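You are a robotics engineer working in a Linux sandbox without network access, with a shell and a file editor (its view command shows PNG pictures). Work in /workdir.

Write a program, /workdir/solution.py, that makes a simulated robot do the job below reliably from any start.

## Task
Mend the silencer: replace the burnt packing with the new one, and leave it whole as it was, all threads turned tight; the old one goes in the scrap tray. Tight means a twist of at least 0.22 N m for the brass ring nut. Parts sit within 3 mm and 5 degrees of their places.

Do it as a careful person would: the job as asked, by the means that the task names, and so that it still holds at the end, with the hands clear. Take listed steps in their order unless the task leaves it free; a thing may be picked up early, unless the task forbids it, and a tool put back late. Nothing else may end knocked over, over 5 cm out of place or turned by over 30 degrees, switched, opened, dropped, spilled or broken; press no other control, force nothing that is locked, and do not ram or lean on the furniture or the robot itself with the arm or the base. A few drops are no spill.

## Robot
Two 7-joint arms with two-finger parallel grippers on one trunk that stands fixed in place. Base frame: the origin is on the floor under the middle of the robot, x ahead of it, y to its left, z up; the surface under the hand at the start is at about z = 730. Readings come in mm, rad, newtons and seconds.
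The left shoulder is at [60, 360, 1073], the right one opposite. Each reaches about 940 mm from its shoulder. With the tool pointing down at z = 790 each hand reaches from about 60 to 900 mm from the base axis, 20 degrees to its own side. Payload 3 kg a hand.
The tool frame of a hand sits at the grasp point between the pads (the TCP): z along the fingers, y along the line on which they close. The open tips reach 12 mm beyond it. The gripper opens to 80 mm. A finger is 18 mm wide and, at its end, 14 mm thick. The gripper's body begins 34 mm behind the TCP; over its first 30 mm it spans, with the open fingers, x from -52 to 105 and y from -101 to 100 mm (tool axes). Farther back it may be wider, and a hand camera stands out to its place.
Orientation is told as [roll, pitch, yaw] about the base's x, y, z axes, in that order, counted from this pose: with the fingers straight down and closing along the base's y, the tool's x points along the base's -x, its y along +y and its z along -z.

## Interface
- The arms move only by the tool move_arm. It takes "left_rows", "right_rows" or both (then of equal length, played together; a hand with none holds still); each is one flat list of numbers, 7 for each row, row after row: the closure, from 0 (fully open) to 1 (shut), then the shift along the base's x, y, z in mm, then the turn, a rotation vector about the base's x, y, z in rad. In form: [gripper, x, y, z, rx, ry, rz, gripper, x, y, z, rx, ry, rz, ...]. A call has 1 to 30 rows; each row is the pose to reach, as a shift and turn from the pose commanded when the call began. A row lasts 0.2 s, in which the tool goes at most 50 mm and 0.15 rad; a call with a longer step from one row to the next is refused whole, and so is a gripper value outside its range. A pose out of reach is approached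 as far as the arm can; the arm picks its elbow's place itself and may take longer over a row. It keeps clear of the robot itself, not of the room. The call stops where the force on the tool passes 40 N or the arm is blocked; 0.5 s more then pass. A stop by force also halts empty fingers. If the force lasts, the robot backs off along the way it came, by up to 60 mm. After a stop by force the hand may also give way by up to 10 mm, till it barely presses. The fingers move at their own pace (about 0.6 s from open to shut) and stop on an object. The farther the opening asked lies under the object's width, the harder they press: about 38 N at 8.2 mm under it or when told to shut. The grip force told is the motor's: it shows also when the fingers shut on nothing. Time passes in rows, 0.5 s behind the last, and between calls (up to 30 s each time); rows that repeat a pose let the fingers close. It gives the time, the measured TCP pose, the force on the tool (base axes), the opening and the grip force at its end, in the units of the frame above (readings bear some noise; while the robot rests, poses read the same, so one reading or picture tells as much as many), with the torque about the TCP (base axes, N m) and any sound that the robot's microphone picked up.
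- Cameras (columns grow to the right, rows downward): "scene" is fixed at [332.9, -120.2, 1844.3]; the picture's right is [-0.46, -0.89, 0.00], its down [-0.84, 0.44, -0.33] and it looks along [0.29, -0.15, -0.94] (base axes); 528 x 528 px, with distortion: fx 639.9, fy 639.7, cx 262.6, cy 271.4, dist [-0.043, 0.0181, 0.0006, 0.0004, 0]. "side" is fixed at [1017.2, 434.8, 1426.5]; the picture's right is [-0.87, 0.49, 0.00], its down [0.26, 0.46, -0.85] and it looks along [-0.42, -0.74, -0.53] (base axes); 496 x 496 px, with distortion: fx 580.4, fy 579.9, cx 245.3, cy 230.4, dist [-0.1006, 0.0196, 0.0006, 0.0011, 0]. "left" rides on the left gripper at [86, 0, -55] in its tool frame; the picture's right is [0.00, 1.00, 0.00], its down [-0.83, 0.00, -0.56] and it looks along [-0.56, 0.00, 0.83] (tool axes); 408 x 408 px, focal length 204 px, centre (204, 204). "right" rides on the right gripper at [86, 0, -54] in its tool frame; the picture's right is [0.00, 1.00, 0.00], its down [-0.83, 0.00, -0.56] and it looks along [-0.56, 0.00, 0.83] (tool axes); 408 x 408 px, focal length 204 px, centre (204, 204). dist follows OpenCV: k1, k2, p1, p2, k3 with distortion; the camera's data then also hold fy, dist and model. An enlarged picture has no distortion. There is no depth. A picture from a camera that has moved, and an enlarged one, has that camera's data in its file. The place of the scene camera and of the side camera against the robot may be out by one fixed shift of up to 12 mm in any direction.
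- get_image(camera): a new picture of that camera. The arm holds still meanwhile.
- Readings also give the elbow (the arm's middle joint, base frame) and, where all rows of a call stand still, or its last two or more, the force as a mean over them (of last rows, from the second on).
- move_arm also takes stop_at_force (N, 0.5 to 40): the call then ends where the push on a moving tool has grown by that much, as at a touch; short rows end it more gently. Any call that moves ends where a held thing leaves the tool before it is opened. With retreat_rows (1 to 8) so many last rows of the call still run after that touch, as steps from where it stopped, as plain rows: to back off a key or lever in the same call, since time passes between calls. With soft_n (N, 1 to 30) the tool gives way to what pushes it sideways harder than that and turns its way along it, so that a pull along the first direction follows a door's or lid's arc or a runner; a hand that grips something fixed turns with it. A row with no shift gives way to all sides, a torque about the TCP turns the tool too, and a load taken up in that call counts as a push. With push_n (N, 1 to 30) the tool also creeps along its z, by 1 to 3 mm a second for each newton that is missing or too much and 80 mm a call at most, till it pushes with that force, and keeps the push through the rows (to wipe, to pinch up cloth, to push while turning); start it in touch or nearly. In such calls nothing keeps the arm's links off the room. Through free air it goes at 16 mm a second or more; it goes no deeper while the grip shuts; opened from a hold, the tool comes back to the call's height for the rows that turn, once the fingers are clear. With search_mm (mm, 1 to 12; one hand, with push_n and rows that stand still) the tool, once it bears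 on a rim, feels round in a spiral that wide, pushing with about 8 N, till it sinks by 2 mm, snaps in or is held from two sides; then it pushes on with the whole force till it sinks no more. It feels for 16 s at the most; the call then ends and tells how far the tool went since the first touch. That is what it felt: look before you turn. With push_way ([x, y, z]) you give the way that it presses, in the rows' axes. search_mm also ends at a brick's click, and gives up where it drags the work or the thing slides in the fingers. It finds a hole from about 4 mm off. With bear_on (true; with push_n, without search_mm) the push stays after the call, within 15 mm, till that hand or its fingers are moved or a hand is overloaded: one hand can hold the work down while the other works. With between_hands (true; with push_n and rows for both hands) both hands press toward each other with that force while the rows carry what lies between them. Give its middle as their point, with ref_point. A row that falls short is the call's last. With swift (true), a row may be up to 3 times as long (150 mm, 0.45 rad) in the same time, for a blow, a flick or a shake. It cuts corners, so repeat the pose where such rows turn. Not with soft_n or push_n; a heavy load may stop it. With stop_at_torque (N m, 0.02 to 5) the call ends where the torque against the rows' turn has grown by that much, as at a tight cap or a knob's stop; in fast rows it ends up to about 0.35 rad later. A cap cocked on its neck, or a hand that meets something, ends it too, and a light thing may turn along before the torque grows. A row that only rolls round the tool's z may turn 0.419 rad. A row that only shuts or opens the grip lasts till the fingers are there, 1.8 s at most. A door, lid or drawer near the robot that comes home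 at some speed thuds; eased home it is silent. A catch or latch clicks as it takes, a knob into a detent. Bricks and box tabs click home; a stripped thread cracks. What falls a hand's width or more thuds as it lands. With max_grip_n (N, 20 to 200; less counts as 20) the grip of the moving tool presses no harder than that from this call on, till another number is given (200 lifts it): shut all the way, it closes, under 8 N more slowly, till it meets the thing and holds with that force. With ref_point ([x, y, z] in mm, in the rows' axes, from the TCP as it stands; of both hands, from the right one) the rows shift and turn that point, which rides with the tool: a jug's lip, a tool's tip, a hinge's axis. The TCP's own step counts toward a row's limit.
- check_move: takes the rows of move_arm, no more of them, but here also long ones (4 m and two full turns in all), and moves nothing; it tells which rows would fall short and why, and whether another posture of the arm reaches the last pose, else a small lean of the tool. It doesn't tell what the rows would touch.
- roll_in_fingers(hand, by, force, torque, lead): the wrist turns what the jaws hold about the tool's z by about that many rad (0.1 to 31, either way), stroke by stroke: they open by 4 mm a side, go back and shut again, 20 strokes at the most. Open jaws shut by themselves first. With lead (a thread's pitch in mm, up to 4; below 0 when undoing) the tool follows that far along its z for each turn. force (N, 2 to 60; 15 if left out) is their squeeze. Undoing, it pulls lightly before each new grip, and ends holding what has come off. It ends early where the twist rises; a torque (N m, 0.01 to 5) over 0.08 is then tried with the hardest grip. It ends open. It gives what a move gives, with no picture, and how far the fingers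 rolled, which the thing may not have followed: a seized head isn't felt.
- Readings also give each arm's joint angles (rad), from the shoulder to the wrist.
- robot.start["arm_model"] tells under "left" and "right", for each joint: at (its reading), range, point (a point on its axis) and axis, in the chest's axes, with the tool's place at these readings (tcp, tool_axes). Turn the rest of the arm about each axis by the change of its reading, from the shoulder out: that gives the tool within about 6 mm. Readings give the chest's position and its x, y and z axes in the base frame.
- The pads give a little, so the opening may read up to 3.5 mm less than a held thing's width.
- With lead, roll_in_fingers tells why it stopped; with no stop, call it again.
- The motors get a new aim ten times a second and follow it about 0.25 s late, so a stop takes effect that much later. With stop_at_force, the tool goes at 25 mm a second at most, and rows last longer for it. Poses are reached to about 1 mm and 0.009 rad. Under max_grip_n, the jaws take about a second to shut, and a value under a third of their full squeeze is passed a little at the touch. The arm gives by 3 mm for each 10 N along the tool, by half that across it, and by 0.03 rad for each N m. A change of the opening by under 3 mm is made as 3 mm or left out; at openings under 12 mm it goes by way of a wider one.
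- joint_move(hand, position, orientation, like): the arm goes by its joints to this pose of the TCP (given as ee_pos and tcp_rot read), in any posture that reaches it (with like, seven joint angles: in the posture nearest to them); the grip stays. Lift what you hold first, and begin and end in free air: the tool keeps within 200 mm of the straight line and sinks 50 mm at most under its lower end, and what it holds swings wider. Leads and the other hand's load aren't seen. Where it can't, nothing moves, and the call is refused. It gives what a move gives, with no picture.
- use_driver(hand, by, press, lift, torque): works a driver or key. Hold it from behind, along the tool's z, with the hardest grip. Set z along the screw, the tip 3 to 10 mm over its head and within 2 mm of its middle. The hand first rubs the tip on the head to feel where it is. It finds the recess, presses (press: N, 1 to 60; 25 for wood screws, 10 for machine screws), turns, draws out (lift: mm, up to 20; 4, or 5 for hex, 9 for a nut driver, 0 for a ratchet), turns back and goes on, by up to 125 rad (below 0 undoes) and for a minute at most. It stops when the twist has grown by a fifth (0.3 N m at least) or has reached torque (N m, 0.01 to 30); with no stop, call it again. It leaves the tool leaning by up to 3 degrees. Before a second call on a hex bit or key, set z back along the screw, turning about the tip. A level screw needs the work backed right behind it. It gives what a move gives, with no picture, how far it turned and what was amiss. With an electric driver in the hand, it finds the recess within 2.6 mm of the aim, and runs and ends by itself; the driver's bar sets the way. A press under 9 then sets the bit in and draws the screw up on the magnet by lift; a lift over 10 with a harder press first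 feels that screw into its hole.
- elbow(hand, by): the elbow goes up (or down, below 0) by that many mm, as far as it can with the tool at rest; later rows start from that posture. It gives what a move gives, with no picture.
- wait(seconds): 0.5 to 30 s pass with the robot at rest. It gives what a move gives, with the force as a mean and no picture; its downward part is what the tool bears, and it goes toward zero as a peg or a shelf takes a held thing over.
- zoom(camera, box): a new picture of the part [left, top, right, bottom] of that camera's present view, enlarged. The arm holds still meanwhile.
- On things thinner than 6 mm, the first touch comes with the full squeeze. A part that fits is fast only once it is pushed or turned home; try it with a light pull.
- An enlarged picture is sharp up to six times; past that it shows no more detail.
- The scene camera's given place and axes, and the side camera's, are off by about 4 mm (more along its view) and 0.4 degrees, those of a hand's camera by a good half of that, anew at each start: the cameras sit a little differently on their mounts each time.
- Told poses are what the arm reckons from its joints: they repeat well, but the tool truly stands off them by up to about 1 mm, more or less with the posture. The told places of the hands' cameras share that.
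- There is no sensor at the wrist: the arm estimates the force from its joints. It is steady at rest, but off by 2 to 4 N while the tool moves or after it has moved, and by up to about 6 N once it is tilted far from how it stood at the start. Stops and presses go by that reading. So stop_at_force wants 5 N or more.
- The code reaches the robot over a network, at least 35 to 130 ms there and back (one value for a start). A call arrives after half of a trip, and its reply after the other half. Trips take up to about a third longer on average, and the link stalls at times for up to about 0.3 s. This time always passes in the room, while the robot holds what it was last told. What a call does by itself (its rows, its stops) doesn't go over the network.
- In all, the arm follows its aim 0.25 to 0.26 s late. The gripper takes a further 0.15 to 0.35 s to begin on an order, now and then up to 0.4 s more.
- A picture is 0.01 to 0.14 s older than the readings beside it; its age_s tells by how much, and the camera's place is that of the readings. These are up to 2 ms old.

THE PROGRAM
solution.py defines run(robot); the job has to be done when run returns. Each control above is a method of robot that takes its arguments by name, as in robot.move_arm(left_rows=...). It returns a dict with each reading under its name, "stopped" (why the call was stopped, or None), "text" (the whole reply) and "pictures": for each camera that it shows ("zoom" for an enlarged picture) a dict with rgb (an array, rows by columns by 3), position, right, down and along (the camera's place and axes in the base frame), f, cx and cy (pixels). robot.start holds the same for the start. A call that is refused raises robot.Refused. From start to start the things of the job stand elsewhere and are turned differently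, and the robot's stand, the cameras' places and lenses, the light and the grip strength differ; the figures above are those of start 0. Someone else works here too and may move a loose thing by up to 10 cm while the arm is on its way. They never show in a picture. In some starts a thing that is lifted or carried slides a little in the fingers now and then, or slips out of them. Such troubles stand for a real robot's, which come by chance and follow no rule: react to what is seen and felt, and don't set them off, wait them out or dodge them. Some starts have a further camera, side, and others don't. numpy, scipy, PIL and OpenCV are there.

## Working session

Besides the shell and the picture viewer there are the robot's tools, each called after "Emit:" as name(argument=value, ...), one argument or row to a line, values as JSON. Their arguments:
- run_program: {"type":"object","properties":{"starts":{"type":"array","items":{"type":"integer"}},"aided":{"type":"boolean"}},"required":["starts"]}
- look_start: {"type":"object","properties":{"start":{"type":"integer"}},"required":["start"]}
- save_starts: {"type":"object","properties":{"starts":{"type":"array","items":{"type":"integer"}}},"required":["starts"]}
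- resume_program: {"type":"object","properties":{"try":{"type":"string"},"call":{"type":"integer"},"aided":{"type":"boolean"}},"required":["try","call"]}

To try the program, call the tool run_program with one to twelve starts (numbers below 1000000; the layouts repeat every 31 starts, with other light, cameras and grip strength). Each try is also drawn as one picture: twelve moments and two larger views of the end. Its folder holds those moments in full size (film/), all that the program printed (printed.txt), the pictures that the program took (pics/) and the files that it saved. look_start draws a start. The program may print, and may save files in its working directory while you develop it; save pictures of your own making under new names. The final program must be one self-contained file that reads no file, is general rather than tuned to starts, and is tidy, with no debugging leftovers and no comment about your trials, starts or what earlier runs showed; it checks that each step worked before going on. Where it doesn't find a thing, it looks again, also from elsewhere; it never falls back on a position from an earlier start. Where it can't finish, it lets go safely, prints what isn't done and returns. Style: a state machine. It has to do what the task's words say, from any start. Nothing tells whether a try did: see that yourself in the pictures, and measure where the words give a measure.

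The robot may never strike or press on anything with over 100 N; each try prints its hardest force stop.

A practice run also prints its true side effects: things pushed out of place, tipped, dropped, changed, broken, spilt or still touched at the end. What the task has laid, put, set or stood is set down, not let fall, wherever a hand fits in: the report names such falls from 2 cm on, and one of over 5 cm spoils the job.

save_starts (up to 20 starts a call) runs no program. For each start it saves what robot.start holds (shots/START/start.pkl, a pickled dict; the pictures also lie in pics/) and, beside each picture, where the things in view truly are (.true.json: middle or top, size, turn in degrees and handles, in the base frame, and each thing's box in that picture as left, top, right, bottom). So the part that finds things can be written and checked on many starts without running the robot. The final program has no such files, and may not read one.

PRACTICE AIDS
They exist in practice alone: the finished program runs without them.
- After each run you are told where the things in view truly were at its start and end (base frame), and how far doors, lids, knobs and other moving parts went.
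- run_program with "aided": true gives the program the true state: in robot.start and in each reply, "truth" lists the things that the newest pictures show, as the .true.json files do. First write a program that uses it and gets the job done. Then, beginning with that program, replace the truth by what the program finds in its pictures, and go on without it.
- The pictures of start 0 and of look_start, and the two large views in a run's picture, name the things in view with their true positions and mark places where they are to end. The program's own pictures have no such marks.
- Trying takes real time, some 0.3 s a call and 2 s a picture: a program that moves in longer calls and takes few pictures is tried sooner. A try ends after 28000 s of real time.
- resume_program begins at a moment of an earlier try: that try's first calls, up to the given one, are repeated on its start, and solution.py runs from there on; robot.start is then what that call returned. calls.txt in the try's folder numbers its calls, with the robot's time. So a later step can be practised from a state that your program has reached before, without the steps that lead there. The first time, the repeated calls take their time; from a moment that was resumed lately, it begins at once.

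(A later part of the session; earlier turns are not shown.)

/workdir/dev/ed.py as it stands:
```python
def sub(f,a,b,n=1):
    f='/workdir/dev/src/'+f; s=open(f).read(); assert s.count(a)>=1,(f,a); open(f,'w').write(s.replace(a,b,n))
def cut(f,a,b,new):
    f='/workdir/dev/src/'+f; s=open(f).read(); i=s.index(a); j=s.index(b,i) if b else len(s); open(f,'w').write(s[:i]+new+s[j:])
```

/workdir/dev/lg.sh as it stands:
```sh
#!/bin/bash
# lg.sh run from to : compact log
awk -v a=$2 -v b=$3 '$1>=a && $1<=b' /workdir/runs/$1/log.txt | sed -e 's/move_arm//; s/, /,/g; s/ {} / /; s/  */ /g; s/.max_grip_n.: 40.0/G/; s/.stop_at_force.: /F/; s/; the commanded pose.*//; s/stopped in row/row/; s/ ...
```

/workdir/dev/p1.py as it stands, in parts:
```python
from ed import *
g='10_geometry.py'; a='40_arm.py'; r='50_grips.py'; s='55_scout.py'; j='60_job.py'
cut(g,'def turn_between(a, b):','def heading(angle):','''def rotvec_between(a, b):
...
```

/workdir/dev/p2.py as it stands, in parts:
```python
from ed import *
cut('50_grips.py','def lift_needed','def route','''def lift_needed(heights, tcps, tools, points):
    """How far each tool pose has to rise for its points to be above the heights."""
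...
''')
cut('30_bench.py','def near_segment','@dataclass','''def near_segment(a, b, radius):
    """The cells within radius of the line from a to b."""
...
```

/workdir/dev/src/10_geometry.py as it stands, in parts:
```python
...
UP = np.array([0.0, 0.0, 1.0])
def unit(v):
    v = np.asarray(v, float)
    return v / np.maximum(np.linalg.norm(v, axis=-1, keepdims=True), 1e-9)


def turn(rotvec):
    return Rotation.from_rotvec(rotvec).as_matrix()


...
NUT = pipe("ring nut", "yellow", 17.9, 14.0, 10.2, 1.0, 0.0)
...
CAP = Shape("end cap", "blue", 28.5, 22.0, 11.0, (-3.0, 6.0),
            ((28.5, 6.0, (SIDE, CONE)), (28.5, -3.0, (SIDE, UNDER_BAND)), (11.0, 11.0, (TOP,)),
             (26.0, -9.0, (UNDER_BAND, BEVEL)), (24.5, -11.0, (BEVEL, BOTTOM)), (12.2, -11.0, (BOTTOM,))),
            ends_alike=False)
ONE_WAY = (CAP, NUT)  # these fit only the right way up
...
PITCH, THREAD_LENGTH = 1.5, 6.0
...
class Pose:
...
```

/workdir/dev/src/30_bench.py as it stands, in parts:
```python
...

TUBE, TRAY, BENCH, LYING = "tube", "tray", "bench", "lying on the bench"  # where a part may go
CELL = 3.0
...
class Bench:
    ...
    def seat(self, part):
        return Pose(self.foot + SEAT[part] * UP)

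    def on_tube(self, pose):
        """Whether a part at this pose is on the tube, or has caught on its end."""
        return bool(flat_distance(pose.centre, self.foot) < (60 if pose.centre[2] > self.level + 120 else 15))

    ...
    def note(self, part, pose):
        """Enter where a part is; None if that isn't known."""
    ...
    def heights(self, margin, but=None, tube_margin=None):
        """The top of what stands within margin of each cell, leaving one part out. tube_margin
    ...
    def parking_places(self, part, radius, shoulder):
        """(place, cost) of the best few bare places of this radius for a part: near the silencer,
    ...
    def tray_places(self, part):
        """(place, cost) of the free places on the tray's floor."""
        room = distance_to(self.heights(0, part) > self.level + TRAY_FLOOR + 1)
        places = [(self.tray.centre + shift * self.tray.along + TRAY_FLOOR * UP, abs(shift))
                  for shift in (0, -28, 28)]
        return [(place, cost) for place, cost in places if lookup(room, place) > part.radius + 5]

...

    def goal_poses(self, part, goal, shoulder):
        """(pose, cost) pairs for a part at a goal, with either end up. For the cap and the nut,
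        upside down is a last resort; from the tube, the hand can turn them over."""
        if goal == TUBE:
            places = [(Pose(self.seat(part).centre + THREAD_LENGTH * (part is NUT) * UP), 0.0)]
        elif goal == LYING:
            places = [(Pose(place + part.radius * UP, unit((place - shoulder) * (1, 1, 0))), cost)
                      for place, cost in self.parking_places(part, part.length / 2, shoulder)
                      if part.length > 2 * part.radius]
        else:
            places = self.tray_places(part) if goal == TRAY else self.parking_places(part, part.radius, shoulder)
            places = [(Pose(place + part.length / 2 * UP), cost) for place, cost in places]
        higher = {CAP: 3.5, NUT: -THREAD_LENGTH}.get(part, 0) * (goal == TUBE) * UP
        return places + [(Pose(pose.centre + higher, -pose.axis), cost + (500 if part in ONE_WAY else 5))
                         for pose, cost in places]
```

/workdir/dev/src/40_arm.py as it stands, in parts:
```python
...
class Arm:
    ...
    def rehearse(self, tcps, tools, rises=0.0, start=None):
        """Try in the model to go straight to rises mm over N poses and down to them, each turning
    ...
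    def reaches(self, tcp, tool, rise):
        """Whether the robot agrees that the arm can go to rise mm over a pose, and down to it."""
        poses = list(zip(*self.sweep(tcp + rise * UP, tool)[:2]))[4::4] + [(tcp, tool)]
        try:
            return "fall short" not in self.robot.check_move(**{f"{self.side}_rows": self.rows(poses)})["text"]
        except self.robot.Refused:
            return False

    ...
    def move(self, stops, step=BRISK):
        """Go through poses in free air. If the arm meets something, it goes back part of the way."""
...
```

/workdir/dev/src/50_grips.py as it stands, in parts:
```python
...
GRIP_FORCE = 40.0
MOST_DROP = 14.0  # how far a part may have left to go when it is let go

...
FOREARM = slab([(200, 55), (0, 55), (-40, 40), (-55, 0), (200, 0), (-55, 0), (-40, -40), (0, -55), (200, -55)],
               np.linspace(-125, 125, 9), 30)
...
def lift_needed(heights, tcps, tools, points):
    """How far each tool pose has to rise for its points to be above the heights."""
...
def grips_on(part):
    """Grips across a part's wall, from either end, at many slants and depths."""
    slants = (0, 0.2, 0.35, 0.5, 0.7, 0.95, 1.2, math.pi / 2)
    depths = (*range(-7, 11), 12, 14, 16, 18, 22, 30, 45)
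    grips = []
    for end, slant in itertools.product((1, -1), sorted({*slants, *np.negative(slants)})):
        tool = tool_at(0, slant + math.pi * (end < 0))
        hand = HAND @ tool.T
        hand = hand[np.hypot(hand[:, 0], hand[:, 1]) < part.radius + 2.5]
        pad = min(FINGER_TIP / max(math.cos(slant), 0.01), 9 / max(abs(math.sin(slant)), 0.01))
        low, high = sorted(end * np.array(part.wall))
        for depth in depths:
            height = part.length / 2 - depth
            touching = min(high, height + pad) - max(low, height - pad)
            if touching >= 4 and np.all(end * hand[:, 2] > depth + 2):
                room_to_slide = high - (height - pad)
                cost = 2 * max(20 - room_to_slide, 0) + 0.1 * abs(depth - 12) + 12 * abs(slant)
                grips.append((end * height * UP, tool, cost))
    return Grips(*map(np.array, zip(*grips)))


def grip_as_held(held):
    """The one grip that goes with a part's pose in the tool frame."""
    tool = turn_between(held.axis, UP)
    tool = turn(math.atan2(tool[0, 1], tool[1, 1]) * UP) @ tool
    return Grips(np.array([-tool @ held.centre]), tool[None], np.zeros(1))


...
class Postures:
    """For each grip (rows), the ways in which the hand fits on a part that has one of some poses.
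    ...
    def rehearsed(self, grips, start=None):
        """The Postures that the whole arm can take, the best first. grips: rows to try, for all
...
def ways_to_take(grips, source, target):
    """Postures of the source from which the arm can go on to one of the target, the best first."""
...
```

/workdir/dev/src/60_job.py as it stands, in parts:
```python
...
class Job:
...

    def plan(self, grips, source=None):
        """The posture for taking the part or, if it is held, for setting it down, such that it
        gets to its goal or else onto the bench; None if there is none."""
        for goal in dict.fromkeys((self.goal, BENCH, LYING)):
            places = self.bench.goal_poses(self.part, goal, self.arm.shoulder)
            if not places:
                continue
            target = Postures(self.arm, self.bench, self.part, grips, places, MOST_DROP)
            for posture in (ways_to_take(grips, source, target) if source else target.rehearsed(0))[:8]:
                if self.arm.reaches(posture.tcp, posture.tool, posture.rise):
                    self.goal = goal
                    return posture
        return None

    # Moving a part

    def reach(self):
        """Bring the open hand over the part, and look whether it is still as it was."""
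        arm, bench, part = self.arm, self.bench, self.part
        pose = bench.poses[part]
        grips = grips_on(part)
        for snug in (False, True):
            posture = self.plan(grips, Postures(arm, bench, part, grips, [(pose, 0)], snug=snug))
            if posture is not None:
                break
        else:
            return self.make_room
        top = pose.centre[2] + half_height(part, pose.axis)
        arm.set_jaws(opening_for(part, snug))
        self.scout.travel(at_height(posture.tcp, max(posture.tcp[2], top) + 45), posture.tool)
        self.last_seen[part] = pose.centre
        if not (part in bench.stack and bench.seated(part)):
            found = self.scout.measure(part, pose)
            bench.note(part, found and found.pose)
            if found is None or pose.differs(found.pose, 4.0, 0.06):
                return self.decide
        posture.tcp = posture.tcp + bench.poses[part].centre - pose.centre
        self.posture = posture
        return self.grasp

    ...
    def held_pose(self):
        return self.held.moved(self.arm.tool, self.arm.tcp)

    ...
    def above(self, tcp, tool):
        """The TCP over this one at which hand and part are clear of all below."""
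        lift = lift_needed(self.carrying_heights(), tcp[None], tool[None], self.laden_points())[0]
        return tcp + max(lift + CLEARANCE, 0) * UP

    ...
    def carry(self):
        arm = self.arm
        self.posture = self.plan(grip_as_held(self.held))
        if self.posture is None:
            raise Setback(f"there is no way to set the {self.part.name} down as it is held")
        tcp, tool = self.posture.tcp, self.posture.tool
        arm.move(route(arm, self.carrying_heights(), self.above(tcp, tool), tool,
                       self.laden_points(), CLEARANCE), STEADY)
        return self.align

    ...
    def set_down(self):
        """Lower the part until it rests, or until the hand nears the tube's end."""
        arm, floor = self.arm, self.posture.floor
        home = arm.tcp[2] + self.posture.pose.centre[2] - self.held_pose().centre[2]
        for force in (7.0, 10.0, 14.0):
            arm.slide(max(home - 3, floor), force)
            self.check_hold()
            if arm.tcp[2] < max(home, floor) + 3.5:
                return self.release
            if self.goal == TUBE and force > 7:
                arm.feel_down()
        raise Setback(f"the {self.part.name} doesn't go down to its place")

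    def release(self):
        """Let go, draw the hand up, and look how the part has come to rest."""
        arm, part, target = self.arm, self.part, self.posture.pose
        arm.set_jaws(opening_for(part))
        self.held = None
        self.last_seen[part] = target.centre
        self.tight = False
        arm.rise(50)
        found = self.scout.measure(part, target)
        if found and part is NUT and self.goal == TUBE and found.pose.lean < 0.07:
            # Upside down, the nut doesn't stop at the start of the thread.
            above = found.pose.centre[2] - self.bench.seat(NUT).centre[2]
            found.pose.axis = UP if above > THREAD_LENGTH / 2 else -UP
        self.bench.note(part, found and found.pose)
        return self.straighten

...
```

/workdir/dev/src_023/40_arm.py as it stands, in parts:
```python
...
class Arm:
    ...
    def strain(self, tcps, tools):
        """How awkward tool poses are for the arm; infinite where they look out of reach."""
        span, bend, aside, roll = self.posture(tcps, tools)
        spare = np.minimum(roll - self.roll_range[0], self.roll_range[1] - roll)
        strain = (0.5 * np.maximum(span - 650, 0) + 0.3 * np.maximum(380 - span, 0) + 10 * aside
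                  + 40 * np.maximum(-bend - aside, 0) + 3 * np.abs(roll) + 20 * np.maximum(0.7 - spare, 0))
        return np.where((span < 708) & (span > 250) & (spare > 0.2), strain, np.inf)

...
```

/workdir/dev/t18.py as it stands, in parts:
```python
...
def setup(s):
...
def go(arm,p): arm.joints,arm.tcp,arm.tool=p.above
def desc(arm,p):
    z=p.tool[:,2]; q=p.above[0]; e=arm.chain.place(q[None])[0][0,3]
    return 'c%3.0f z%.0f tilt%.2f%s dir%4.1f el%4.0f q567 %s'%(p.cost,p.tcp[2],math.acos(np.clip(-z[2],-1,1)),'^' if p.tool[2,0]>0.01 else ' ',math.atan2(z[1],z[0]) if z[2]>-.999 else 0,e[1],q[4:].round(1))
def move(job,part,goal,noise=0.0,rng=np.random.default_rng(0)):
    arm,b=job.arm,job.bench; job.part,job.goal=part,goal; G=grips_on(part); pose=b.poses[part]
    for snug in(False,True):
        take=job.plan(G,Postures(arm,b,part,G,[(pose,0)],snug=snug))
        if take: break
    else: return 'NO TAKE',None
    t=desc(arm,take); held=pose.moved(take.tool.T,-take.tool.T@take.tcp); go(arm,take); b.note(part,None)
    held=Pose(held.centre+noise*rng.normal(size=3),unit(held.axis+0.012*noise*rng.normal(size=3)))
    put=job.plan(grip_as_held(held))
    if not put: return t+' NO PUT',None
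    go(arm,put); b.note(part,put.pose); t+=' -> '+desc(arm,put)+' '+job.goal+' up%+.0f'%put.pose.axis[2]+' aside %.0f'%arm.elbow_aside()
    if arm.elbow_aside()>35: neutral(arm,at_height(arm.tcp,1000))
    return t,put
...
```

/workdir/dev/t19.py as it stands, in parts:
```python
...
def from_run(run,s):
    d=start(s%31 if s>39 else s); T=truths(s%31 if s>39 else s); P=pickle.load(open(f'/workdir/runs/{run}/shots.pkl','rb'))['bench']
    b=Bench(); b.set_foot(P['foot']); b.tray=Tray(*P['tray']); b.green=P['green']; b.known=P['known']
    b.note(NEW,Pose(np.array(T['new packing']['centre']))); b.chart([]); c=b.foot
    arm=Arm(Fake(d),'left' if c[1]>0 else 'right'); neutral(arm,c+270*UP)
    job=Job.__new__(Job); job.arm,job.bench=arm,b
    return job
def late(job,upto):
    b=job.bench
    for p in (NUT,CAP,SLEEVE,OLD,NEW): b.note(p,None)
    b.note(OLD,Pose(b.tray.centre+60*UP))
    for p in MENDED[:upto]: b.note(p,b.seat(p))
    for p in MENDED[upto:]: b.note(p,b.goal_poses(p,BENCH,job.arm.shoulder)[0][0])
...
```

```bash
cd /workdir/dev; cat > p3.py <<'EOF'
from ed import *
sub('50_grips.py','''                grips.append((end * height * UP, tool, cost))''','''                short = 4.0 * (abs(slant) > 1.5)  # a level hand's body has to clear the part below too
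                grips.append((end * height * UP - short * tool[:, 2], tool, cost))''')
EOF
python3 p3.py; cat > t20.py <<'EOF'
from t19 import *
job=from_run('026_start29',29); b=job.bench; arm=job.arm; late(job,3)
print(arm.chain.range)
b.note(CAP,Pose(b.seat(CAP).centre+3.5*UP,-UP)); part=CAP; G=grips_on(part)
S=Postures(arm,b,part,G,[(b.poses[part],0)]); T=Postures(arm,b,part,G,b.goal_poses(part,TUBE,arm.shoulder)[:1],MOST_DROP)
for g in range(len(G.costs)):
    if abs(G.tools[g][2,2])<0.01 and np.isfinite(S.costs[g]).any() and np.isfinite(T.costs[g]).any() and G.costs[g]<20:
        print(g,G.tcps[g],G.tools[g][:,2].round(1),G.costs[g].round(),np.isfinite(S.costs[g]).sum(),np.isfinite(T.costs[g,:24]).sum())
        for p in S.rehearsed(g):
            print('   ',desc(arm,p),p.above[0].round(1))
            cols=np.flatnonzero(np.isfinite(T.costs[g])); m=arm.rehearse(T.tcps[g,cols],T.tools[g,cols],T.rises[cols],p.above)
            lifts=lift_needed(T.heights,m.wrists[-1],m.forearms[-1],FOREARM)
            for i,c in enumerate(cols):
                z=T.tools[g,c][:,2]
                if m.strain[i]<2100: print('        dir %.1f strain %.0f lift %.0f'%(math.atan2(z[1],z[0]),m.strain[i],lifts[i]),m.joints[-1,i].round(1))
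print(move(job,CAP,TUBE)[0])
im=np.clip((b.heights(0)-730)*1.2,0,255).astype(np.uint8)[::-1,::-1]; cv2.imwrite('t.png',cv2.resize(im,None,fx=2,fy=2,interpolation=0))
EOF
python3 t20.py
```

```text
[[-2.86234  2.86234]
 [-1.72788  1.72788]
 [-2.86234  2.86234]
 [ 0.10472  3.03687]
 [-2.86234  2.86234]
 [-0.57596  3.12414]
 [-3.64774  2.07694]]
13 [ 4. -0. -5.] [-1.  0. -0.] 19.0 9 7
253 [-4. -0. -5.] [ 1.  0. -0.] 19.0 9 7
    c 32 z909 tilt1.57^ dir 1.2 el 206 q567 [-1.4  1.4 -0.8] [ 0.6  0.9 -0.4  1.5 -1.4  1.4 -0.8]
        dir 0.9 strain 1040 lift -94 [ 0.6  0.9 -0.3  1.6 -1.6  1.2 -3.8]
        dir 1.2 strain 1036 lift -97 [ 0.7  1.1 -0.5  1.4 -1.2  1.4  2.3]
        dir 1.5 strain 1054 lift -85 [ 0.7  1.3 -0.5  0.9 -1.   1.6  2.1]
        dir -0.9 strain 1065 lift -43 [ 0.7  1.1 -0.9  1.9 -3.7  1.7 -2.3]
    c 32 z909 tilt1.57^ dir 0.9 el 213 q567 [-1.6  1.2 -0.7] [ 0.7  0.8 -0.4  1.7 -1.6  1.2 -0.7]
        dir 0.9 strain 1040 lift -95 [ 0.7  0.9 -0.4  1.6 -1.5  1.2 -3.8]
        dir 1.2 strain 1037 lift -98 [ 0.7  1.  -0.4  1.4 -1.2  1.4  2.3]
        dir 1.5 strain 1055 lift -86 [ 0.6  1.3 -0.4  0.9 -1.   1.7  2.1]
        dir -0.9 strain 1060 lift -36 [ 0.8  1.2 -1.   1.9 -3.6  1.7 -2.2]
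    c 55 z909 tilt1.57^ dir 1.4 el 204 q567 [-1.2  1.6 -1. ] [ 0.6  1.1 -0.3  1.1 -1.2  1.6 -1. ]
        dir 0.9 strain 1041 lift -94 [ 0.6  0.9 -0.3  1.6 -1.6  1.3 -3.8]
        dir 1.2 strain 1036 lift -97 [ 0.8  1.1 -0.5  1.4 -1.1  1.3  2.3]
        dir 1.5 strain 1052 lift -83 [ 0.7  1.3 -0.5  0.9 -0.9  1.6  2.1]
        dir -0.9 strain 1068 lift -47 [ 0.6  1.  -0.9  1.8 -3.7  1.7 -2.3]
c  1 z911 tilt0.00  dir 0.0 el 334 q567 [-0.   1.1 -0.1] -> c501 z911 tilt0.00  dir 0.0 el 334 q567 [-0.   1.1 -0.1] tube up-1 aside 1
```

```bash
cd /workdir; cat dev/t17.py; ls runs | tr '\n' ' '; grep -l "FLIP" runs/*/log.txt; grep -h "move_arm" runs/*/log.txt | awk '{for(i=1;i<=NF;i++) if($i=="q7" && ($(i+1)>1.9 || $(i+1)<-3.45)) print $(i+1)}' | sort -n | uniq -c | tail -40
```

```text
import re,glob,numpy as np,sys,pickle
from scipy.spatial.transform import Rotation as R, Slerp
from scipy.optimize import least_squares
FD=np.diag([-1.,1,-1])
S=pickle.load(open('shots/0/start.pkl','rb')); CH=np.array(S['chest position'])
class M:
    def __init__(s,side):
        m=S['arm_model'][side]; s.at=np.array(m['at']); s.rng=np.array(m['range']); s.p=np.array(m['point'])+CH; s.a=np.array(m['axis']); s.a/=np.linalg.norm(s.a,axis=1)[:,None]
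        s.tcp=np.array(m['tcp'])+CH; s.tool=R.from_matrix(np.array(m['tool_axes'])).as_matrix()
    def fk(s,q):
        Q=np.eye(3); t=np.zeros(3); P=[];A=[]
        rs=R.from_rotvec(s.a*(q-s.at)[:,None]).as_matrix()
        for p,a,r in zip(s.p,s.a,rs):
            P.append(Q@p+t); A.append(Q@a); t=Q@(p-r@p)+t; Q=Q@r
        return np.array(P),np.array(A),Q@s.tcp+t,Q@s.tool
pat=re.compile(r'^(\d+) \S+\s+(\w+) (\d+) (\{.*?\}) \[(.*?)\] \[(.*?)\] F .*? q7 (\S+) el \[(.*?)\]')
def load(d):
    rows=[];st=''
    for l in open('runs/'+d+'/log.txt'):
        if ' == ' in l: st=l.split('==')[1].strip()
        m=pat.match(l)
        if m: rows.append(dict(n=int(m[1]),name=m[2],k=int(m[3]),st=st,p=np.array(eval(m[5])),R=R.from_euler('xyz',eval(m[6])).as_matrix()@FD,q7=float(m[7]),e=np.array(eval(m[8]))))
    return [r for r in rows if r['n']>12]
def solve(m,r,q0):
    def f(q):
        P,A,t,T=m.fk(q); return np.r_[t-r['p'],300*R.from_matrix(T@r['R'].T).as_rotvec(),0.5*(P[3]-r['e']),100*(q[6]-r['q7']),1*(q-q0)]
    best=None
    for k in range(8):
        x0=np.clip(q0+(k>0)*np.random.default_rng(k).normal(size=7)*0.6,m.rng[:,0]+.01,m.rng[:,1]-.01)
        x=least_squares(f,x0,bounds=(m.rng[:,0]-.05,m.rng[:,1]+.05))
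        if best is None or x.cost<best.cost: best=x
        if best.cost<15: break
    return best.x
def step(m,q,p,T,gain=0,rest=None,w=np.ones(7)):
    for it in range(3):
        P,A,t,U=m.fk(q); J=np.vstack([np.cross(A,t-P).T/1000,A.T]); e=np.r_[(p-t)/1000,R.from_matrix(T@U.T).as_rotvec()]
        Ji=(w[:,None]*J.T)@np.linalg.inv((J*w)@J.T+1e-5*np.eye(6)); dq=Ji@e
        if gain and it==0: dq+=(np.eye(7)-Ji@J)@(rest-q)*gain
        q=np.clip(q+dq,*m.rng.T)
    return q
def path(a,b,n,long=False):
    rv=R.from_matrix(b['R']@a['R'].T).as_rotvec()
    if long: rv=rv-2*np.pi*rv/np.linalg.norm(rv)
    return [(a['p']+s*(b['p']-a['p']),R.from_rotvec(s*rv).as_matrix()@a['R']) for s in np.linspace(0,1,n+1)[1:]]
if __name__=='__main__':
    rows=load(sys.argv[1]); m=M('right' if rows[5]['e'][1]<0 else 'left'); q=solve(m,rows[0],m.at)
    for a,b in zip(rows,rows[1:]):
        qb=solve(m,b,q); d=np.linalg.norm(b['e']-a['e'])
        if b['name']=='move_arm' and d>25:
            c=q.copy()
            for p,T in path(a,b,20): c=step(m,c,p,T)
            print(b['n'],b['st'][:18].ljust(18),'el',a['e'].astype(int),'->',b['e'].astype(int),'err',(m.fk(c)[0][3]-b['e']).round(),'q',qb.round(2),'dq',(c-qb).round(2))
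        q=qb
003_start4 004_start0 005_start0 006_start0 007_start0 008_start0 009_start0 010_start1 010_start16 010_start17 010_start2 010_start27 010_start9 011_start0 012_start0 013_start0 014_start0 015_start0 016_start0 017_start0 017_start16 017_start5 017_start9 018_start1 018_start10 018_start2 018_start3 018_start4 018_start6 018_start7 018_start8 019_start11 019_start12 019_start13 019_start14 019_start15 019_start2 020_start11 020_start13 020_start15 020_start18 020_start19 020_start20 021_start13 021_start18 021_start19 021_start20 022_start21 022_start22 022_start26 022_start29 023_start116 023_start117 023_start118 023_start121 023_start123 024_start118 025_start118 025_start9 026_start2 026_start26 026_start29 runs/022_start21/log.txt
runs/022_start22/log.txt
runs/022_start26/log.txt
runs/022_start29/log.txt
      1 -3.557
      1 -3.459
      2 -3.456
      7 -3.454
      1 -3.452
      4 -3.451
      1 1.902
      2 1.908
      1 1.918
      1 1.934
      1 1.957
      1 1.965
      1 1.967
      1 1.97
      2 1.972
      1 1.974
      1 1.976
      2 1.986
      1 2.004
      2 2.007
      2 2.012
      1 2.016
      1 2.053
      1 2.056
```

```bash
cd /workdir; for r in 022_start21 022_start22 022_start29; do echo $r; n=$(grep FLIP runs/$r/log.txt | head -1 | cut -d' ' -f1); dev/lg.sh $r $n $((n+22)) 150 | grep -v " fit "; done; python3 dev/t17.py 022_start29 | tail -22 | cut -c1-200
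```

```text
022_start21
177 499s !! FLIP end cap
177 499s == reach end cap tube
180 501s 1 {G} [760.3,-254.3,959.5] [-0.002,-0.003,0.157] F [-0.5,-1.0,3.2] w 78.8 q7 -0.01 el [303.0,-322.0,1288.0] 
181 505s 18 [759.6,-251.4,978.3] [0.633,-1.248,0.799] F [-2.0,0.5,5.2] w 78.8 q7 -1.953 el [313.0,-472.0,1246.0] row 15: the arm was blocked (forearm 
181 505s !! reach row 15: the arm was blocked (forearm on something outside)
182 507s 21 [757.9,-247.6,981.5] [0.63,-1.269,0.815] F [-1.3,0.3,6.4] w 78.8 q7 -1.97 el [314.0,-472.0,1245.0] row 2: the arm was blocked (forearm on 
182 507s !! reach row 2: the arm was blocked (forearm on something outside)
182 507s !! setback the arm was stopped: row 15: the arm was blocked (forearm on something outside)
182 507s == recover end cap tube
183 508s elbow 0 {'hand': 'right','by': 150} [759.0,-248.3,980.6] [0.63,-1.269,0.813] F [-1.7,0.4,5.2] w 78.8 q7 -2.042 el [320.0,-418.0,1262.0] ['rig
183 508s !! recover ['right hand out of reach,approached as far as the arm can: row 1']
184 510s wait 0 {'seconds': 1.5} [758.9,-248.5,980.3] [0.63,-1.269,0.813] F [-1.7,0.3,5.2] w 78.8 q7 -2.042 el [320.0,-418.0,1261.0] 
185 513s 8 [758.5,-247.9,1030.1] [0.63,-1.269,0.813] F [-0.5,2.0,6.1] w 78.8 q7 -1.974 el [305.0,-415.0,1282.0] 
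186 514s 1 {G} [758.5,-247.9,1030.1] [0.63,-1.269,0.813] F [-0.3,2.2,6.0] w 78.8 q7 -1.974 el [305.0,-415.0,1282.0] 
186 514s == decide end cap tube
186 514s == reach ring nut tube
189 517s 1 {G} [758.5,-247.9,1030.1] [0.63,-1.269,0.813] F [-0.5,2.1,6.0] w 57.8 q7 -1.974 el [305.0,-415.0,1282.0] 
190 522s 18 [683.6,-393.8,894.1] [0.002,0.002,-0.056] F [-1.5,0.2,2.9] w 57.8 q7 -0.171 el [274.0,-322.0,1317.0] 
191 527s 23 {F7.0} [683.6,-393.6,789.3] [0.002,0.002,-0.054] F [-0.5,0.0,3.9] w 57.8 q7 -0.227 el [319.0,-318.0,1267.0] 
192 527s == grasp ring nut tube
193 528s 3 [683.7,-393.6,789.4] [0.002,0.002,-0.054] F [-0.6,-0.1,4.0] w 57.8 q7 -0.227 el [319.0,-318.0,1267.0] 
194 533s 21 {F7.0} [683.5,-394.0,743.5] [0.002,0.002,-0.056] F [-0.6,1.7,2.2] w 57.8 q7 -0.246 el [338.0,-319.0,1239.0] 
195 535s 1 {G} [683.5,-393.9,743.4] [0.002,0.003,-0.056] F [-0.4,1.6,2.3] w 34.5 q7 -0.244 el [338.0,-319.0,1239.0] 
195 535s == lift ring nut tube
196 539s 13 {F25.0} [684.0,-393.8,798.2] [0.002,0.002,-0.056] F [-0.2,-0.3,1.2] w 34.5 q7 -0.229 el [316.0,-317.0,1271.0] 
197 539s == carry ring nut tube
199 543s 16 [757.9,-255.1,958.9] [0.002,0.002,0.145] F [0.3,0.7,3.3] w 34.5 q7 -0.12 el [297.0,-285.0,1285.0] 
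199 543s == align ring nut tube
022_start22
174 483s !! FLIP end cap
174 483s == reach end cap tube
177 486s 1 {G} [760.3,-306.2,960.7] [0.0,-0.007,0.076] F [0.1,0.0,0.4] w 79.5 q7 -0.014 el [300.0,-337.0,1293.0] 
178 491s 23 [762.0,-305.1,984.4] [1.092,1.567,-0.925] F [-1.7,2.4,-0.1] w 79.5 q7 0.7 el [300.0,-448.0,1276.0] 
179 493s 8 {F7.0} [762.2,-305.6,957.1] [1.079,1.567,-0.937] F [-1.1,2.7,0.9] w 79.5 q7 0.665 el [311.0,-448.0,1263.0] 
179 493s == grasp end cap tube
180 494s 3 [762.2,-305.6,957.2] [1.089,1.567,-0.928] F [-1.0,2.7,0.9] w 79.5 q7 0.665 el [311.0,-448.0,1263.0] 
181 499s 22 {F7.0} [761.9,-305.7,909.0] [1.052,1.567,-0.963] F [-1.6,0.6,1.4] w 79.5 q7 0.607 el [328.0,-454.0,1235.0] 
182 501s 1 {G} [761.7,-305.3,908.9] [1.161,1.567,-0.854] F [-5.9,0.6,1.2] w 56.4 q7 0.607 el [328.0,-454.0,1234.0] 
182 501s == lift end cap tube
183 505s 14 {F25.0} [762.2,-305.6,966.2] [1.246,1.567,-0.768] F [-2.2,1.1,-0.6] w 56.4 q7 0.677 el [307.0,-448.0,1267.0] 
184 505s == carry end cap tube
186 512s 30 [761.2,-304.4,953.5] [1.581,-1.373,-0.117] F [-1.9,3.3,2.3] w 56.4 q7 -2.103 el [337.0,-468.0,1209.0] 
187 513s 4 [761.0,-304.1,950.2] [2.244,-1.565,-0.754] F [0.2,2.5,1.8] w 56.4 q7 -2.286 el [339.0,-469.0,1202.0] 
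187 513s == align end cap tube
189 515s 3 [761.0,-304.1,950.2] [2.236,-1.566,-0.745] F [0.1,2.5,1.8] w 56.4 q7 -2.286 el [339.0,-469.0,1202.0] 
189 515s == set_down end cap tube
190 519s 19 {F7.0} [761.0,-304.5,908.3] [2.219,-1.564,-0.728] F [-1.3,1.9,1.7] w 56.4 q7 -2.328 el [350.0,-468.0,1177.0] 
190 519s == release end cap tube
191 520s 1 {G} [761.1,-304.6,908.5] [-2.154,-1.567,-2.641] F [-2.1,2.7,2.6] w 79.5 q7 -2.335 el [350.0,-468.0,1177.0] 
191 520s SLID blue end cap [-9.0,0.0,-0.0] [4.0,1.0,-0.0] at [ 760. -305. 904.] tilt 179 release
192 522s 8 [760.6,-303.9,958.4] [-2.773,-1.569,-2.019] F [-2.0,2.2,0.0] w 79.5 q7 -2.288 el [338.0,-466.0,1208.0] 
193 522s == decide end cap tube
193 522s == reach end cap tube
196 526s 1 {G} [760.6,-303.9,958.4] [-2.756,-1.569,-2.038] F [-1.9,2.3,0.0] w 79.5 q7 -2.288 el [338.0,-466.0,1208.0] 
022_start29
170 477s !! FLIP end cap
170 477s == reach end cap tube
173 479s 1 {G} [788.4,285.6,962.3] [0.002,-0.496,-0.106] F [0.4,2.7,-1.0] w 79.4 q7 0.045 el [283.0,346.0,1311.0] 
174 485s 24 [788.5,285.2,982.9] [-1.597,1.567,2.494] F [-2.6,-1.1,0.1] w 79.4 q7 -0.763 el [277.0,180.0,1238.0] 
175 487s 8 {F7.0} [788.6,285.0,955.8] [-1.518,1.569,2.571] F [-2.8,0.4,1.5] w 79.4 q7 -0.731 el [284.0,176.0,1223.0] 
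175 487s == grasp end cap tube
176 488s 3 [788.6,285.0,955.8] [-1.51,1.569,2.579] F [-2.7,0.5,1.4] w 79.4 q7 -0.731 el [284.0,176.0,1223.0] 
177 493s 22 {F7.0} [788.8,285.1,907.5] [-1.493,1.569,2.599] F [0.3,-0.6,-0.7] w 79.4 q7 -0.679 el [297.0,171.0,1194.0] 
178 495s 1 {G} [788.7,285.1,907.5] [-1.444,1.569,2.648] F [0.2,-0.8,-0.4] w 55.9 q7 -0.677 el [297.0,171.0,1194.0] 
178 495s == lift end cap tube
179 499s 15 {F25.0} [788.8,285.5,968.3] [-1.464,1.569,2.625] F [0.9,0.1,-1.9] w 55.9 q7 -0.744 el [281.0,179.0,1231.0] 
180 499s == carry end cap tube
181 499s check_move left hand would fall short: row 8,9,10,11,12 (row 8: joint 2,5 at its end (1 is at the shoulder); short by 2.0 mm and 0.122 rad; a
182 499s check_move left hand would fall short: row 9,10,11,12 (row 9: joint 2,5 at its end (1 is at the shoulder); short by 2.0 mm and 0.105 rad; ano
182 499s !! setback there is no way to set the end cap down as it is held
182 499s == recover end cap tube
183 502s wait 0 {'seconds': 1.5} [788.8,285.4,968.3] [-1.448,1.569,2.642] F [0.9,0.2,-2.2] w 55.9 q7 -0.744 el [281.0,179.0,1231.0] 
183 502s == lift end cap tube
184 503s 3 {F25.0} [788.8,285.5,968.3] [-1.454,1.569,2.635] F [0.8,0.2,-2.1] w 55.9 q7 -0.744 el [281.0,179.0,1231.0] 
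185 503s == carry end cap tube
186 503s check_move left hand would fall short: row 8,9,10,11,12 (row 8: joint 2,5 at its end (1 is at the shoulder); short by 2.0 mm and 0.122 rad; a
187 503s check_move left hand would fall short: row 9,10,11,12 (row 9: joint 2,5 at its end (1 is at the shoulder); short by 2.0 mm and 0.105 rad; ano
187 503s !! setback there is no way to set the end cap down as it is held
187 503s == recover end cap tube
188 506s wait 0 {'seconds': 1.5} [788.8,285.4,968.3] [-1.452,1.569,2.639] F [0.9,0.1,-2.1] w 55.9 q7 -0.744 el [281.0,179.0,1231.0] 
188 506s == lift end cap bench
189 508s 3 {F25.0} [788.8,285.4,968.3] [-1.452,1.569,2.639] F [0.9,0.2,-2.0] w 55.9 q7 -0.744 el [281.0,179.0,1231.0] 
190 508s == carry end cap bench
190 508s !! setback there is no way to set the end cap down as it is held
190 508s == recover end cap bench
191 510s wait 0 {'seconds': 1.5} [788.8,285.4,968.3] [-1.45,1.569,2.639] F [0.8,0.2,-2.1] w 55.9 q7 -0.744 el [281.0,179.0,1231.0] 
191 510s == lift end cap bench
192 512s 3 {F25.0} [788.8,285.4,968.3] [-1.447,1.569,2.642] F [0.8,0.1,-2.2] w 55.9 q7 -0.744 el [281.0,179.0,1231.0] 
112 reach new packing  el [ 218  288 1350] -> [ 272  366 1321] err [  0. -10.   0.] q [-0.03  0.45  0.01  1.99 -0.    0.51 -0.01] dq [ 0.07  0.   -0.07 -0.    0.06  0.   -0.04]
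117 grasp new packing  el [ 275  365 1319] -> [ 299  366 1295] err [ 0. -0.  0.] q [-0.03  0.57  0.    1.99 -0.    0.39  0.  ] dq [ 0. -0. -0.  0.  0. -0. -0.]
119 lift new packing t el [ 299  366 1295] -> [ 273  365 1321] err [ 0.  0. -1.] q [-0.03  0.46  0.    2.   -0.    0.49  0.  ] dq [-0.  0.  0. -0. -0.  0.  0.]
126 set_down new packi el [ 296  341 1298] -> [ 318  339 1272] err [-0.  0.  0.] q [ 0.07  0.66  0.04  1.61 -0.04  0.67  0.03] dq [-0. -0.  0.  0. -0. -0.  0.]
134 reach sleeve tube  el [ 305  340 1288] -> [ 270  314 1319] err [-0. -0.  0.] q [ 0.18  0.46  0.1   1.94 -0.09  0.54  0.06] dq [ 0. -0. -0.  0.  0. -0. -0.]
137 grasp sleeve tube  el [ 270  314 1319] -> [ 293  308 1296] err [ 0.  0. -0.] q [ 0.19  0.56  0.08  1.94 -0.1   0.44  0.07] dq [-0.  0.  0. -0. -0.  0.  0.]
139 lift sleeve tube   el [ 293  309 1296] -> [ 269  314 1320] err [-0.  0. -0.] q [ 0.18  0.46  0.1   1.95 -0.08  0.54  0.06] dq [-0.  0.  0.  0. -0.  0.  0.]
142 carry sleeve tube  el [ 269  314 1320] -> [ 276  342 1317] err [-0. -0.  0.] q [ 0.06  0.47  0.05  1.48 -0.02  0.99  0.01] dq [ 0. -0. -0.  0.  0. -0. -0.]
146 set_down sleeve tu el [ 292  341 1302] -> [ 313  339 1279] err [-0.  0. -1.] q [ 0.07  0.63  0.04  1.61 -0.03  0.69  0.02] dq [-0.  0.  0. -0. -0.  0.  0.]
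154 reach end cap tube el [ 304  340 1289] -> [ 328  264 1233] err [-0. -1. -1.] q [ 0.37  0.81 -0.1   1.49 -0.18  0.37  0.45] dq [ 0.01  0.   -0.01 -0.    0.01 -0.   -0.01]
155 reach end cap tube el [ 328  264 1233] -> [ 353  254 1172] err [-0. -0. -0.] q [ 0.38  1.01 -0.12  1.41 -0.18  0.26  0.48] dq [ 0.  0. -0. -0. -0. -0.  0.]
159 grasp end cap tube el [ 353  254 1172] -> [ 362  251 1135] err [-0.  0.  0.] q [ 0.38  1.13 -0.13  1.33 -0.18  0.22  0.49] dq [-0. -0.  0.  0. -0.  0.  0.]
161 lift end cap tube  el [ 362  252 1135] -> [ 352  255 1176] err [-0.  1.  0.] q [ 0.37  1.   -0.12  1.42 -0.18  0.26  0.47] dq [-0. -0.  0. -0. -0.  0.  0.]
164 carry end cap tube el [ 352  255 1176] -> [ 283  346 1311] err [ 1.  5. -0.] q [ 0.04  0.5   0.06  1.84 -0.08  0.31  0.05] dq [-0.04  0.    0.04 -0.   -0.04  0.    0.03]
167 set_down end cap t el [ 283  346 1311] -> [ 303  343 1290] err [ 1.  0. -0.] q [ 0.05  0.59  0.05  1.84 -0.08  0.22  0.06] dq [-0.  0.  0. -0. -0.  0.  0.]
169 release end cap tu el [ 303  343 1290] -> [ 283  346 1311] err [ 0. -1. -0.] q [ 0.04  0.5   0.06  1.84 -0.07  0.31  0.05] dq [ 0.  0. -0. -0.  0. -0. -0.]
174 reach end cap tube el [ 283  346 1311] -> [ 277  180 1238] err [14. 35. 15.] q [ 0.88  0.83 -0.68  1.66 -1.4   1.06 -0.76] dq [-0.2  -0.08  0.26 -0.   -0.16  0.14  0.01]
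177 grasp end cap tube el [ 284  176 1223] -> [ 297  171 1194] err [ 0. -1. -1.] q [ 0.83  0.98 -0.63  1.59 -1.38  1.07 -0.68] dq [ 0.    0.   -0.01 -0.    0.01 -0.   -0.  ]
179 lift end cap tube  el [ 297  171 1194] -> [ 281  179 1231] err [ 1. -0. -0.] q [ 0.86  0.86 -0.66  1.65 -1.41  1.06 -0.74] dq [-0. -0.  0. -0. -0.  0.  0.]
216 give_up end cap be el [ 281  179 1231] -> [ 296  168 1192] err [1. 3. 2.] q [ 0.85  0.99 -0.65  1.59 -1.37  1.05 -0.68] dq [-0.01 -0.01  0.02  0.   -0.02  0.01  0.  ]
218 give_up end cap be el [ 296  168 1192] -> [ 283  175 1223] err [ 0. -1. -0.] q [ 0.87  0.89 -0.67  1.64 -1.39  1.06 -0.73] dq [ 0.    0.   -0.01 -0.    0.   -0.   -0.  ]
219 give_up end cap be el [ 283  175 1223] -> [  -8  538 1338] err [-3. -3.  1.] q [ 1.05 -0.86 -0.36  2.48 -0.27  1.49  0.83] dq [-0.02  0.    0.01  0.    0.01 -0.   -0.01]
```

```bash
cd /workdir/dev; cat > p4.py <<'EOF'
from ed import *
sub('30_bench.py','''TUBE, TRAY, BENCH, LYING = "tube", "tray", "bench", "lying on the bench"  # where a part may go''',
'''# Where a part may go.
TUBE, TRAY, BENCH = "tube", "tray", "bench"
LYING, OVERTURNED = "on its side on the bench", "upside down on the tube"''')
cut('30_bench.py','    def goal_poses',None,'''    def goal_poses(self, part, goal, shoulder):
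        """(pose, cost) pairs for a part at a goal."""
        if goal == OVERTURNED:
            return [(Pose(self.seat(part).centre + 3.5 * (part is CAP) * UP, -UP), 0.0)]
        if goal == TUBE:
            places = [(Pose(self.seat(part).centre + THREAD_LENGTH * (part is NUT) * UP), 0.0)]
        elif goal == LYING:
            places = [(Pose(place + part.radius * UP, unit(turn(spin * UP) @ (place - shoulder) * (1, 1, 0))),
                       cost + extra)
                      for place, cost in self.parking_places(part, max(part.radius, part.length / 2), shoulder)
                      for spin, extra in SPINS]
        else:
            places = self.tray_places(part) if goal == TRAY else self.parking_places(part, part.radius, shoulder)
            places = [(Pose(place + part.length / 2 * UP), cost) for place, cost in places]
        if part in ONE_WAY and goal == TUBE:
            return places
        extra = 500 if part in ONE_WAY and goal == BENCH else 0
        return places + [(Pose(pose.centre, -pose.axis), cost + extra) for pose, cost in places]
SPINS=((math.pi/2,0),)
''')
sub('50_grips.py','MOST_DROP = 14.0  # how far a part may have left to go when it is let go',
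 '# How far a part may have left to go down when it is let go: as planned, and once it is held.\nPLANNED_DROP, MOST_DROP = 11.0, 17.0')
cut('60_job.py','    def plan(','    # Moving a part','''    def plan(self, pose, grips, source=None):
        """The posture for taking the part, which has this pose, or for setting it down if it is
        held, such that it gets to its goal or else a step nearer; None if there is none."""
        goals = [self.goal, BENCH, LYING]
        if self.part in ONE_WAY and pose.axis[2] < -0.5:
            # It is turned over by way of its side; the hand has more room for that on the tube.
            goals[1:1] = [LYING] + [OVERTURNED] * (self.goal == TUBE and not self.bench.on_tube(pose))
        for goal in dict.fromkeys(goals):
            places = self.bench.goal_poses(self.part, goal, self.arm.shoulder)
            if not places:
                continue
            target = Postures(self.arm, self.bench, self.part, grips, places, PLANNED_DROP if source else MOST_DROP)
            for posture in (ways_to_take(grips, source, target) if source else target.rehearsed(0))[:8]:
                if self.arm.reaches(posture.tcp, posture.tool, posture.rise):
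                    self.goal = goal
                    return posture
        return None

''')
sub('60_job.py','self.plan(grips, Postures(','self.plan(pose, grips, Postures(')
sub('60_job.py','self.plan(grip_as_held(self.held))','self.plan(self.held_pose(), grip_as_held(self.held))')
sub('60_job.py','if self.goal == TUBE and force > 7:','if self.goal in (TUBE, OVERTURNED) and force > 7:')
sub('60_job.py','if found and part is NUT and self.goal == TUBE and','if found and part is NUT and self.goal in (TUBE, OVERTURNED) and')
EOF
python3 p4.py
sed -i 's/take=job.plan(G,/take=job.plan(pose,G,/; s/put=job.plan(grip_as_held(held))/put=job.plan(pose,grip_as_held(held))/' t18.py
cat > t21.py <<'EOF'
from t19 import *
import common
RUNS={}
for f in sorted(glob.glob('/workdir/runs/0[12]*/shots.pkl')):
    r=f.split('/')[-2]
    if int(r[:3])>=18: RUNS[int(r.split('start')[1])%31]=r
def job_of(s): return from_run(RUNS[s],s) if s in RUNS else setup(s)
def to_tube(job,part,n=5,noise=0.7):
    b=job.bench; out=[]
    for k in range(n):
        t,put=move(job,part,TUBE,noise); out.append(t)
        if not put: return False,out
        if b.on_tube(put.pose) and (put.pose.axis[2]>0.9 or part not in ONE_WAY): return True,out
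    return False,out
if __name__=='__main__':
  for s in map(int,sys.argv[1:]):
    for part,upto in((CAP,2),(NUT,3)):
        job=job_of(s); b=job.bench; late(job,upto); t0=time.time()
        b.note(part,Pose(b.poses[part].centre,-UP) if part is CAP else Pose(b.seat(part).centre,-UP))
        ok,out=to_tube(job,part); print(s,part.name,'OK' if ok else 'FAIL',len(out),'%.0fs'%(time.time()-t0))
        for t in out: print('     ',t)
EOF
python3 -c "
from t21 import *
print(RUNS)"; python3 t21.py 29 9 21 22 26 2
```

```text
{1: '018_start1', 10: '018_start10', 2: '026_start2', 3: '018_start3', 4: '018_start4', 6: '018_start6', 7: '018_start7', 8: '018_start8', 11: '020_start11', 12: '019_start12', 13: '021_start13', 14: '019_start14', 15: '020_start15', 18: '021_start18', 19: '021_start19', 20: '021_start20', 21: '022_start21', 22: '022_start22', 26: '026_start26', 29: '026_start29', 25: '025_start118', 9: '025_start9'}
29 end cap OK 2 1s
      c  7 z746 tilt0.50  dir 0.3 el 203 q567 [-0.2  0.2  1. ] -> c 36 z759 tilt1.07^ dir 1.2 el 157 q567 [-0.8  1.2 -0.9] on its side on the bench up-0 aside 43
      c  7 z763 tilt0.00  dir 0.0 el 314 q567 [-0.2  0.8 -1.4] -> c 32 z910 tilt1.57^ dir 0.9 el 197 q567 [-1.5  1.1 -0.7] tube up+1 aside 71
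29 ring nut OK 1 1s
      c 32 z923 tilt1.57^ dir 0.6 el 221 q567 [-1.9  1.  -0.5] -> c 50 z922 tilt1.57  dir 0.4 el 169 q567 [-2.1  0.7 -3.3] tube up+1 aside 132
9 end cap OK 3 3s
      c  6 z745 tilt0.20  dir-0.6 el 398 q567 [ 0.1  0.4 -0.7] -> c  7 z912 tilt0.21  dir-0.1 el 318 q567 [0.  0.9 0. ] upside down on the tube up-1 aside 4
      c 54 z909 tilt1.57^ dir 1.2 el 186 q567 [-1.2  1.4 -1. ] -> c 26 z762 tilt0.00  dir 0.0 el 396 q567 [-0.1  0.7 -1.5] on its side on the bench up+0 aside 20
      c  9 z763 tilt0.00  dir 0.0 el 293 q567 [0.4 0.8 1.3] -> c 34 z912 tilt1.57^ dir-0.7 el 394 q567 [2.3 0.9 0.4] tube up+1 aside 37
9 ring nut OK 1 1s
      c 33 z923 tilt1.57^ dir 0.4 el 184 q567 [-2.1  0.7 -0.3] -> c 48 z922 tilt1.58  dir 0.4 el 110 q567 [-1.9  0.4 -3.2] tube up+1 aside 177
21 end cap OK 2 2s
      c 72 z751 tilt0.95^ dir 2.1 el-438 q567 [0.6 1.7 0.6] -> c 76 z760 tilt0.67  dir-1.3 el-383 q567 [-1.3  0.8 -3.5] on its side on the bench up+0 aside 35
      c 15 z759 tilt0.62^ dir 1.5 el-414 q567 [0.8 0.9 0.8] -> c 21 z913 tilt0.96  dir-0.6 el-106 q567 [0.2 0.2 1. ] tube up+1 aside 195
21 ring nut OK 1 1s
      c 33 z923 tilt1.57^ dir-0.4 el-226 q567 [-2.2  0.9 -0.3] -> c 49 z922 tilt1.57  dir-0.4 el-146 q567 [-2.1  0.7 -3.2] tube up+1 aside 149
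22 end cap OK 3 4s
      c  2 z744 tilt0.00  dir 0.0 el-373 q567 [0.1 0.5 0. ] -> c  5 z911 tilt0.01  dir 0.0 el-343 q567 [-0.   1.1 -0.1] upside down on the tube up-1 aside 2
      c  6 z912 tilt1.20^ dir-1.4 el-248 q567 [-1.1  1.4 -1. ] -> c 42 z760 tilt0.37  dir-1.7 el-323 q567 [-0.2  0.6  1.9] on its side on the bench up+0 aside 55
      c 15 z759 tilt0.37^ dir 1.4 el-412 q567 [0.6 0.7 1. ] -> c 31 z912 tilt1.21  dir-1.0 el -94 q567 [-0.3  0.4  1.7] tube up+1 aside 206
22 ring nut OK 1 1s
      c 32 z924 tilt1.57^ dir-0.6 el-243 q567 [-2.   1.  -0.4] -> c 49 z922 tilt1.56  dir-0.4 el-189 q567 [-2.2  0.8 -3.3] tube up+1 aside 119
26 end cap OK 2 2s
      c  8 z748 tilt0.50  dir 0.5 el 204 q567 [-0.3  0.3  1.3] -> c 50 z760 tilt1.07^ dir 1.3 el 176 q567 [-0.8  1.3 -0.9] on its side on the bench up-0 aside 27
      c 12 z763 tilt0.00  dir 0.0 el 310 q567 [-0.2  0.9 -1.4] -> c 47 z913 tilt1.58^ dir 1.3 el 203 q567 [-1.3  1.4 -0.8] tube up+1 aside 61
26 ring nut OK 1 1s
      c 32 z924 tilt1.57^ dir 0.6 el 253 q567 [-2.1  1.  -0.4] -> c 49 z922 tilt1.58  dir 0.5 el 191 q567 [-2.2  0.8 -3.3] tube up+1 aside 121
2 end cap FAIL 5 8s
      c  4 z743 tilt0.00  dir 0.0 el 355 q567 [0.2 0.6 0.5] -> c  9 z910 tilt0.01^ dir 0.0 el 335 q567 [-0.   1.1 -0.1] upside down on the tube up-1 aside 1
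      c 32 z909 tilt1.57^ dir 1.1 el 205 q567 [-1.4  1.4 -0.8] -> c 34 z762 tilt0.00  dir 0.0 el 361 q567 [0.1 0.6 1.5] on its side on the bench up-0 aside 13
      c  8 z763 tilt0.00  dir 0.0 el 362 q567 [0.1 0.6 1.5] -> c 28 z764 tilt0.01  dir 0.0 el 361 q567 [0.1 0.6 1.5] on its side on the bench up-0 aside 14
      c  8 z763 tilt0.00  dir 0.0 el 362 q567 [0.1 0.6 1.5] -> c 28 z763 tilt0.01  dir 0.0 el 364 q567 [0.1 0.6 1.5] on its side on the bench up-0 aside 13
      c  8 z763 tilt0.00  dir 0.0 el 362 q567 [0.1 0.6 1.5] -> c 28 z762 tilt0.00  dir 0.0 el 361 q567 [0.1 0.6 1.5] on its side on the bench up-0 aside 14
2 ring nut OK 1 1s
      c 32 z923 tilt1.57^ dir 0.6 el 222 q567 [-1.9  1.  -0.5] -> c 49 z922 tilt1.58  dir 0.4 el 167 q567 [-2.1  0.7 -3.3] tube up+1 aside 133
```

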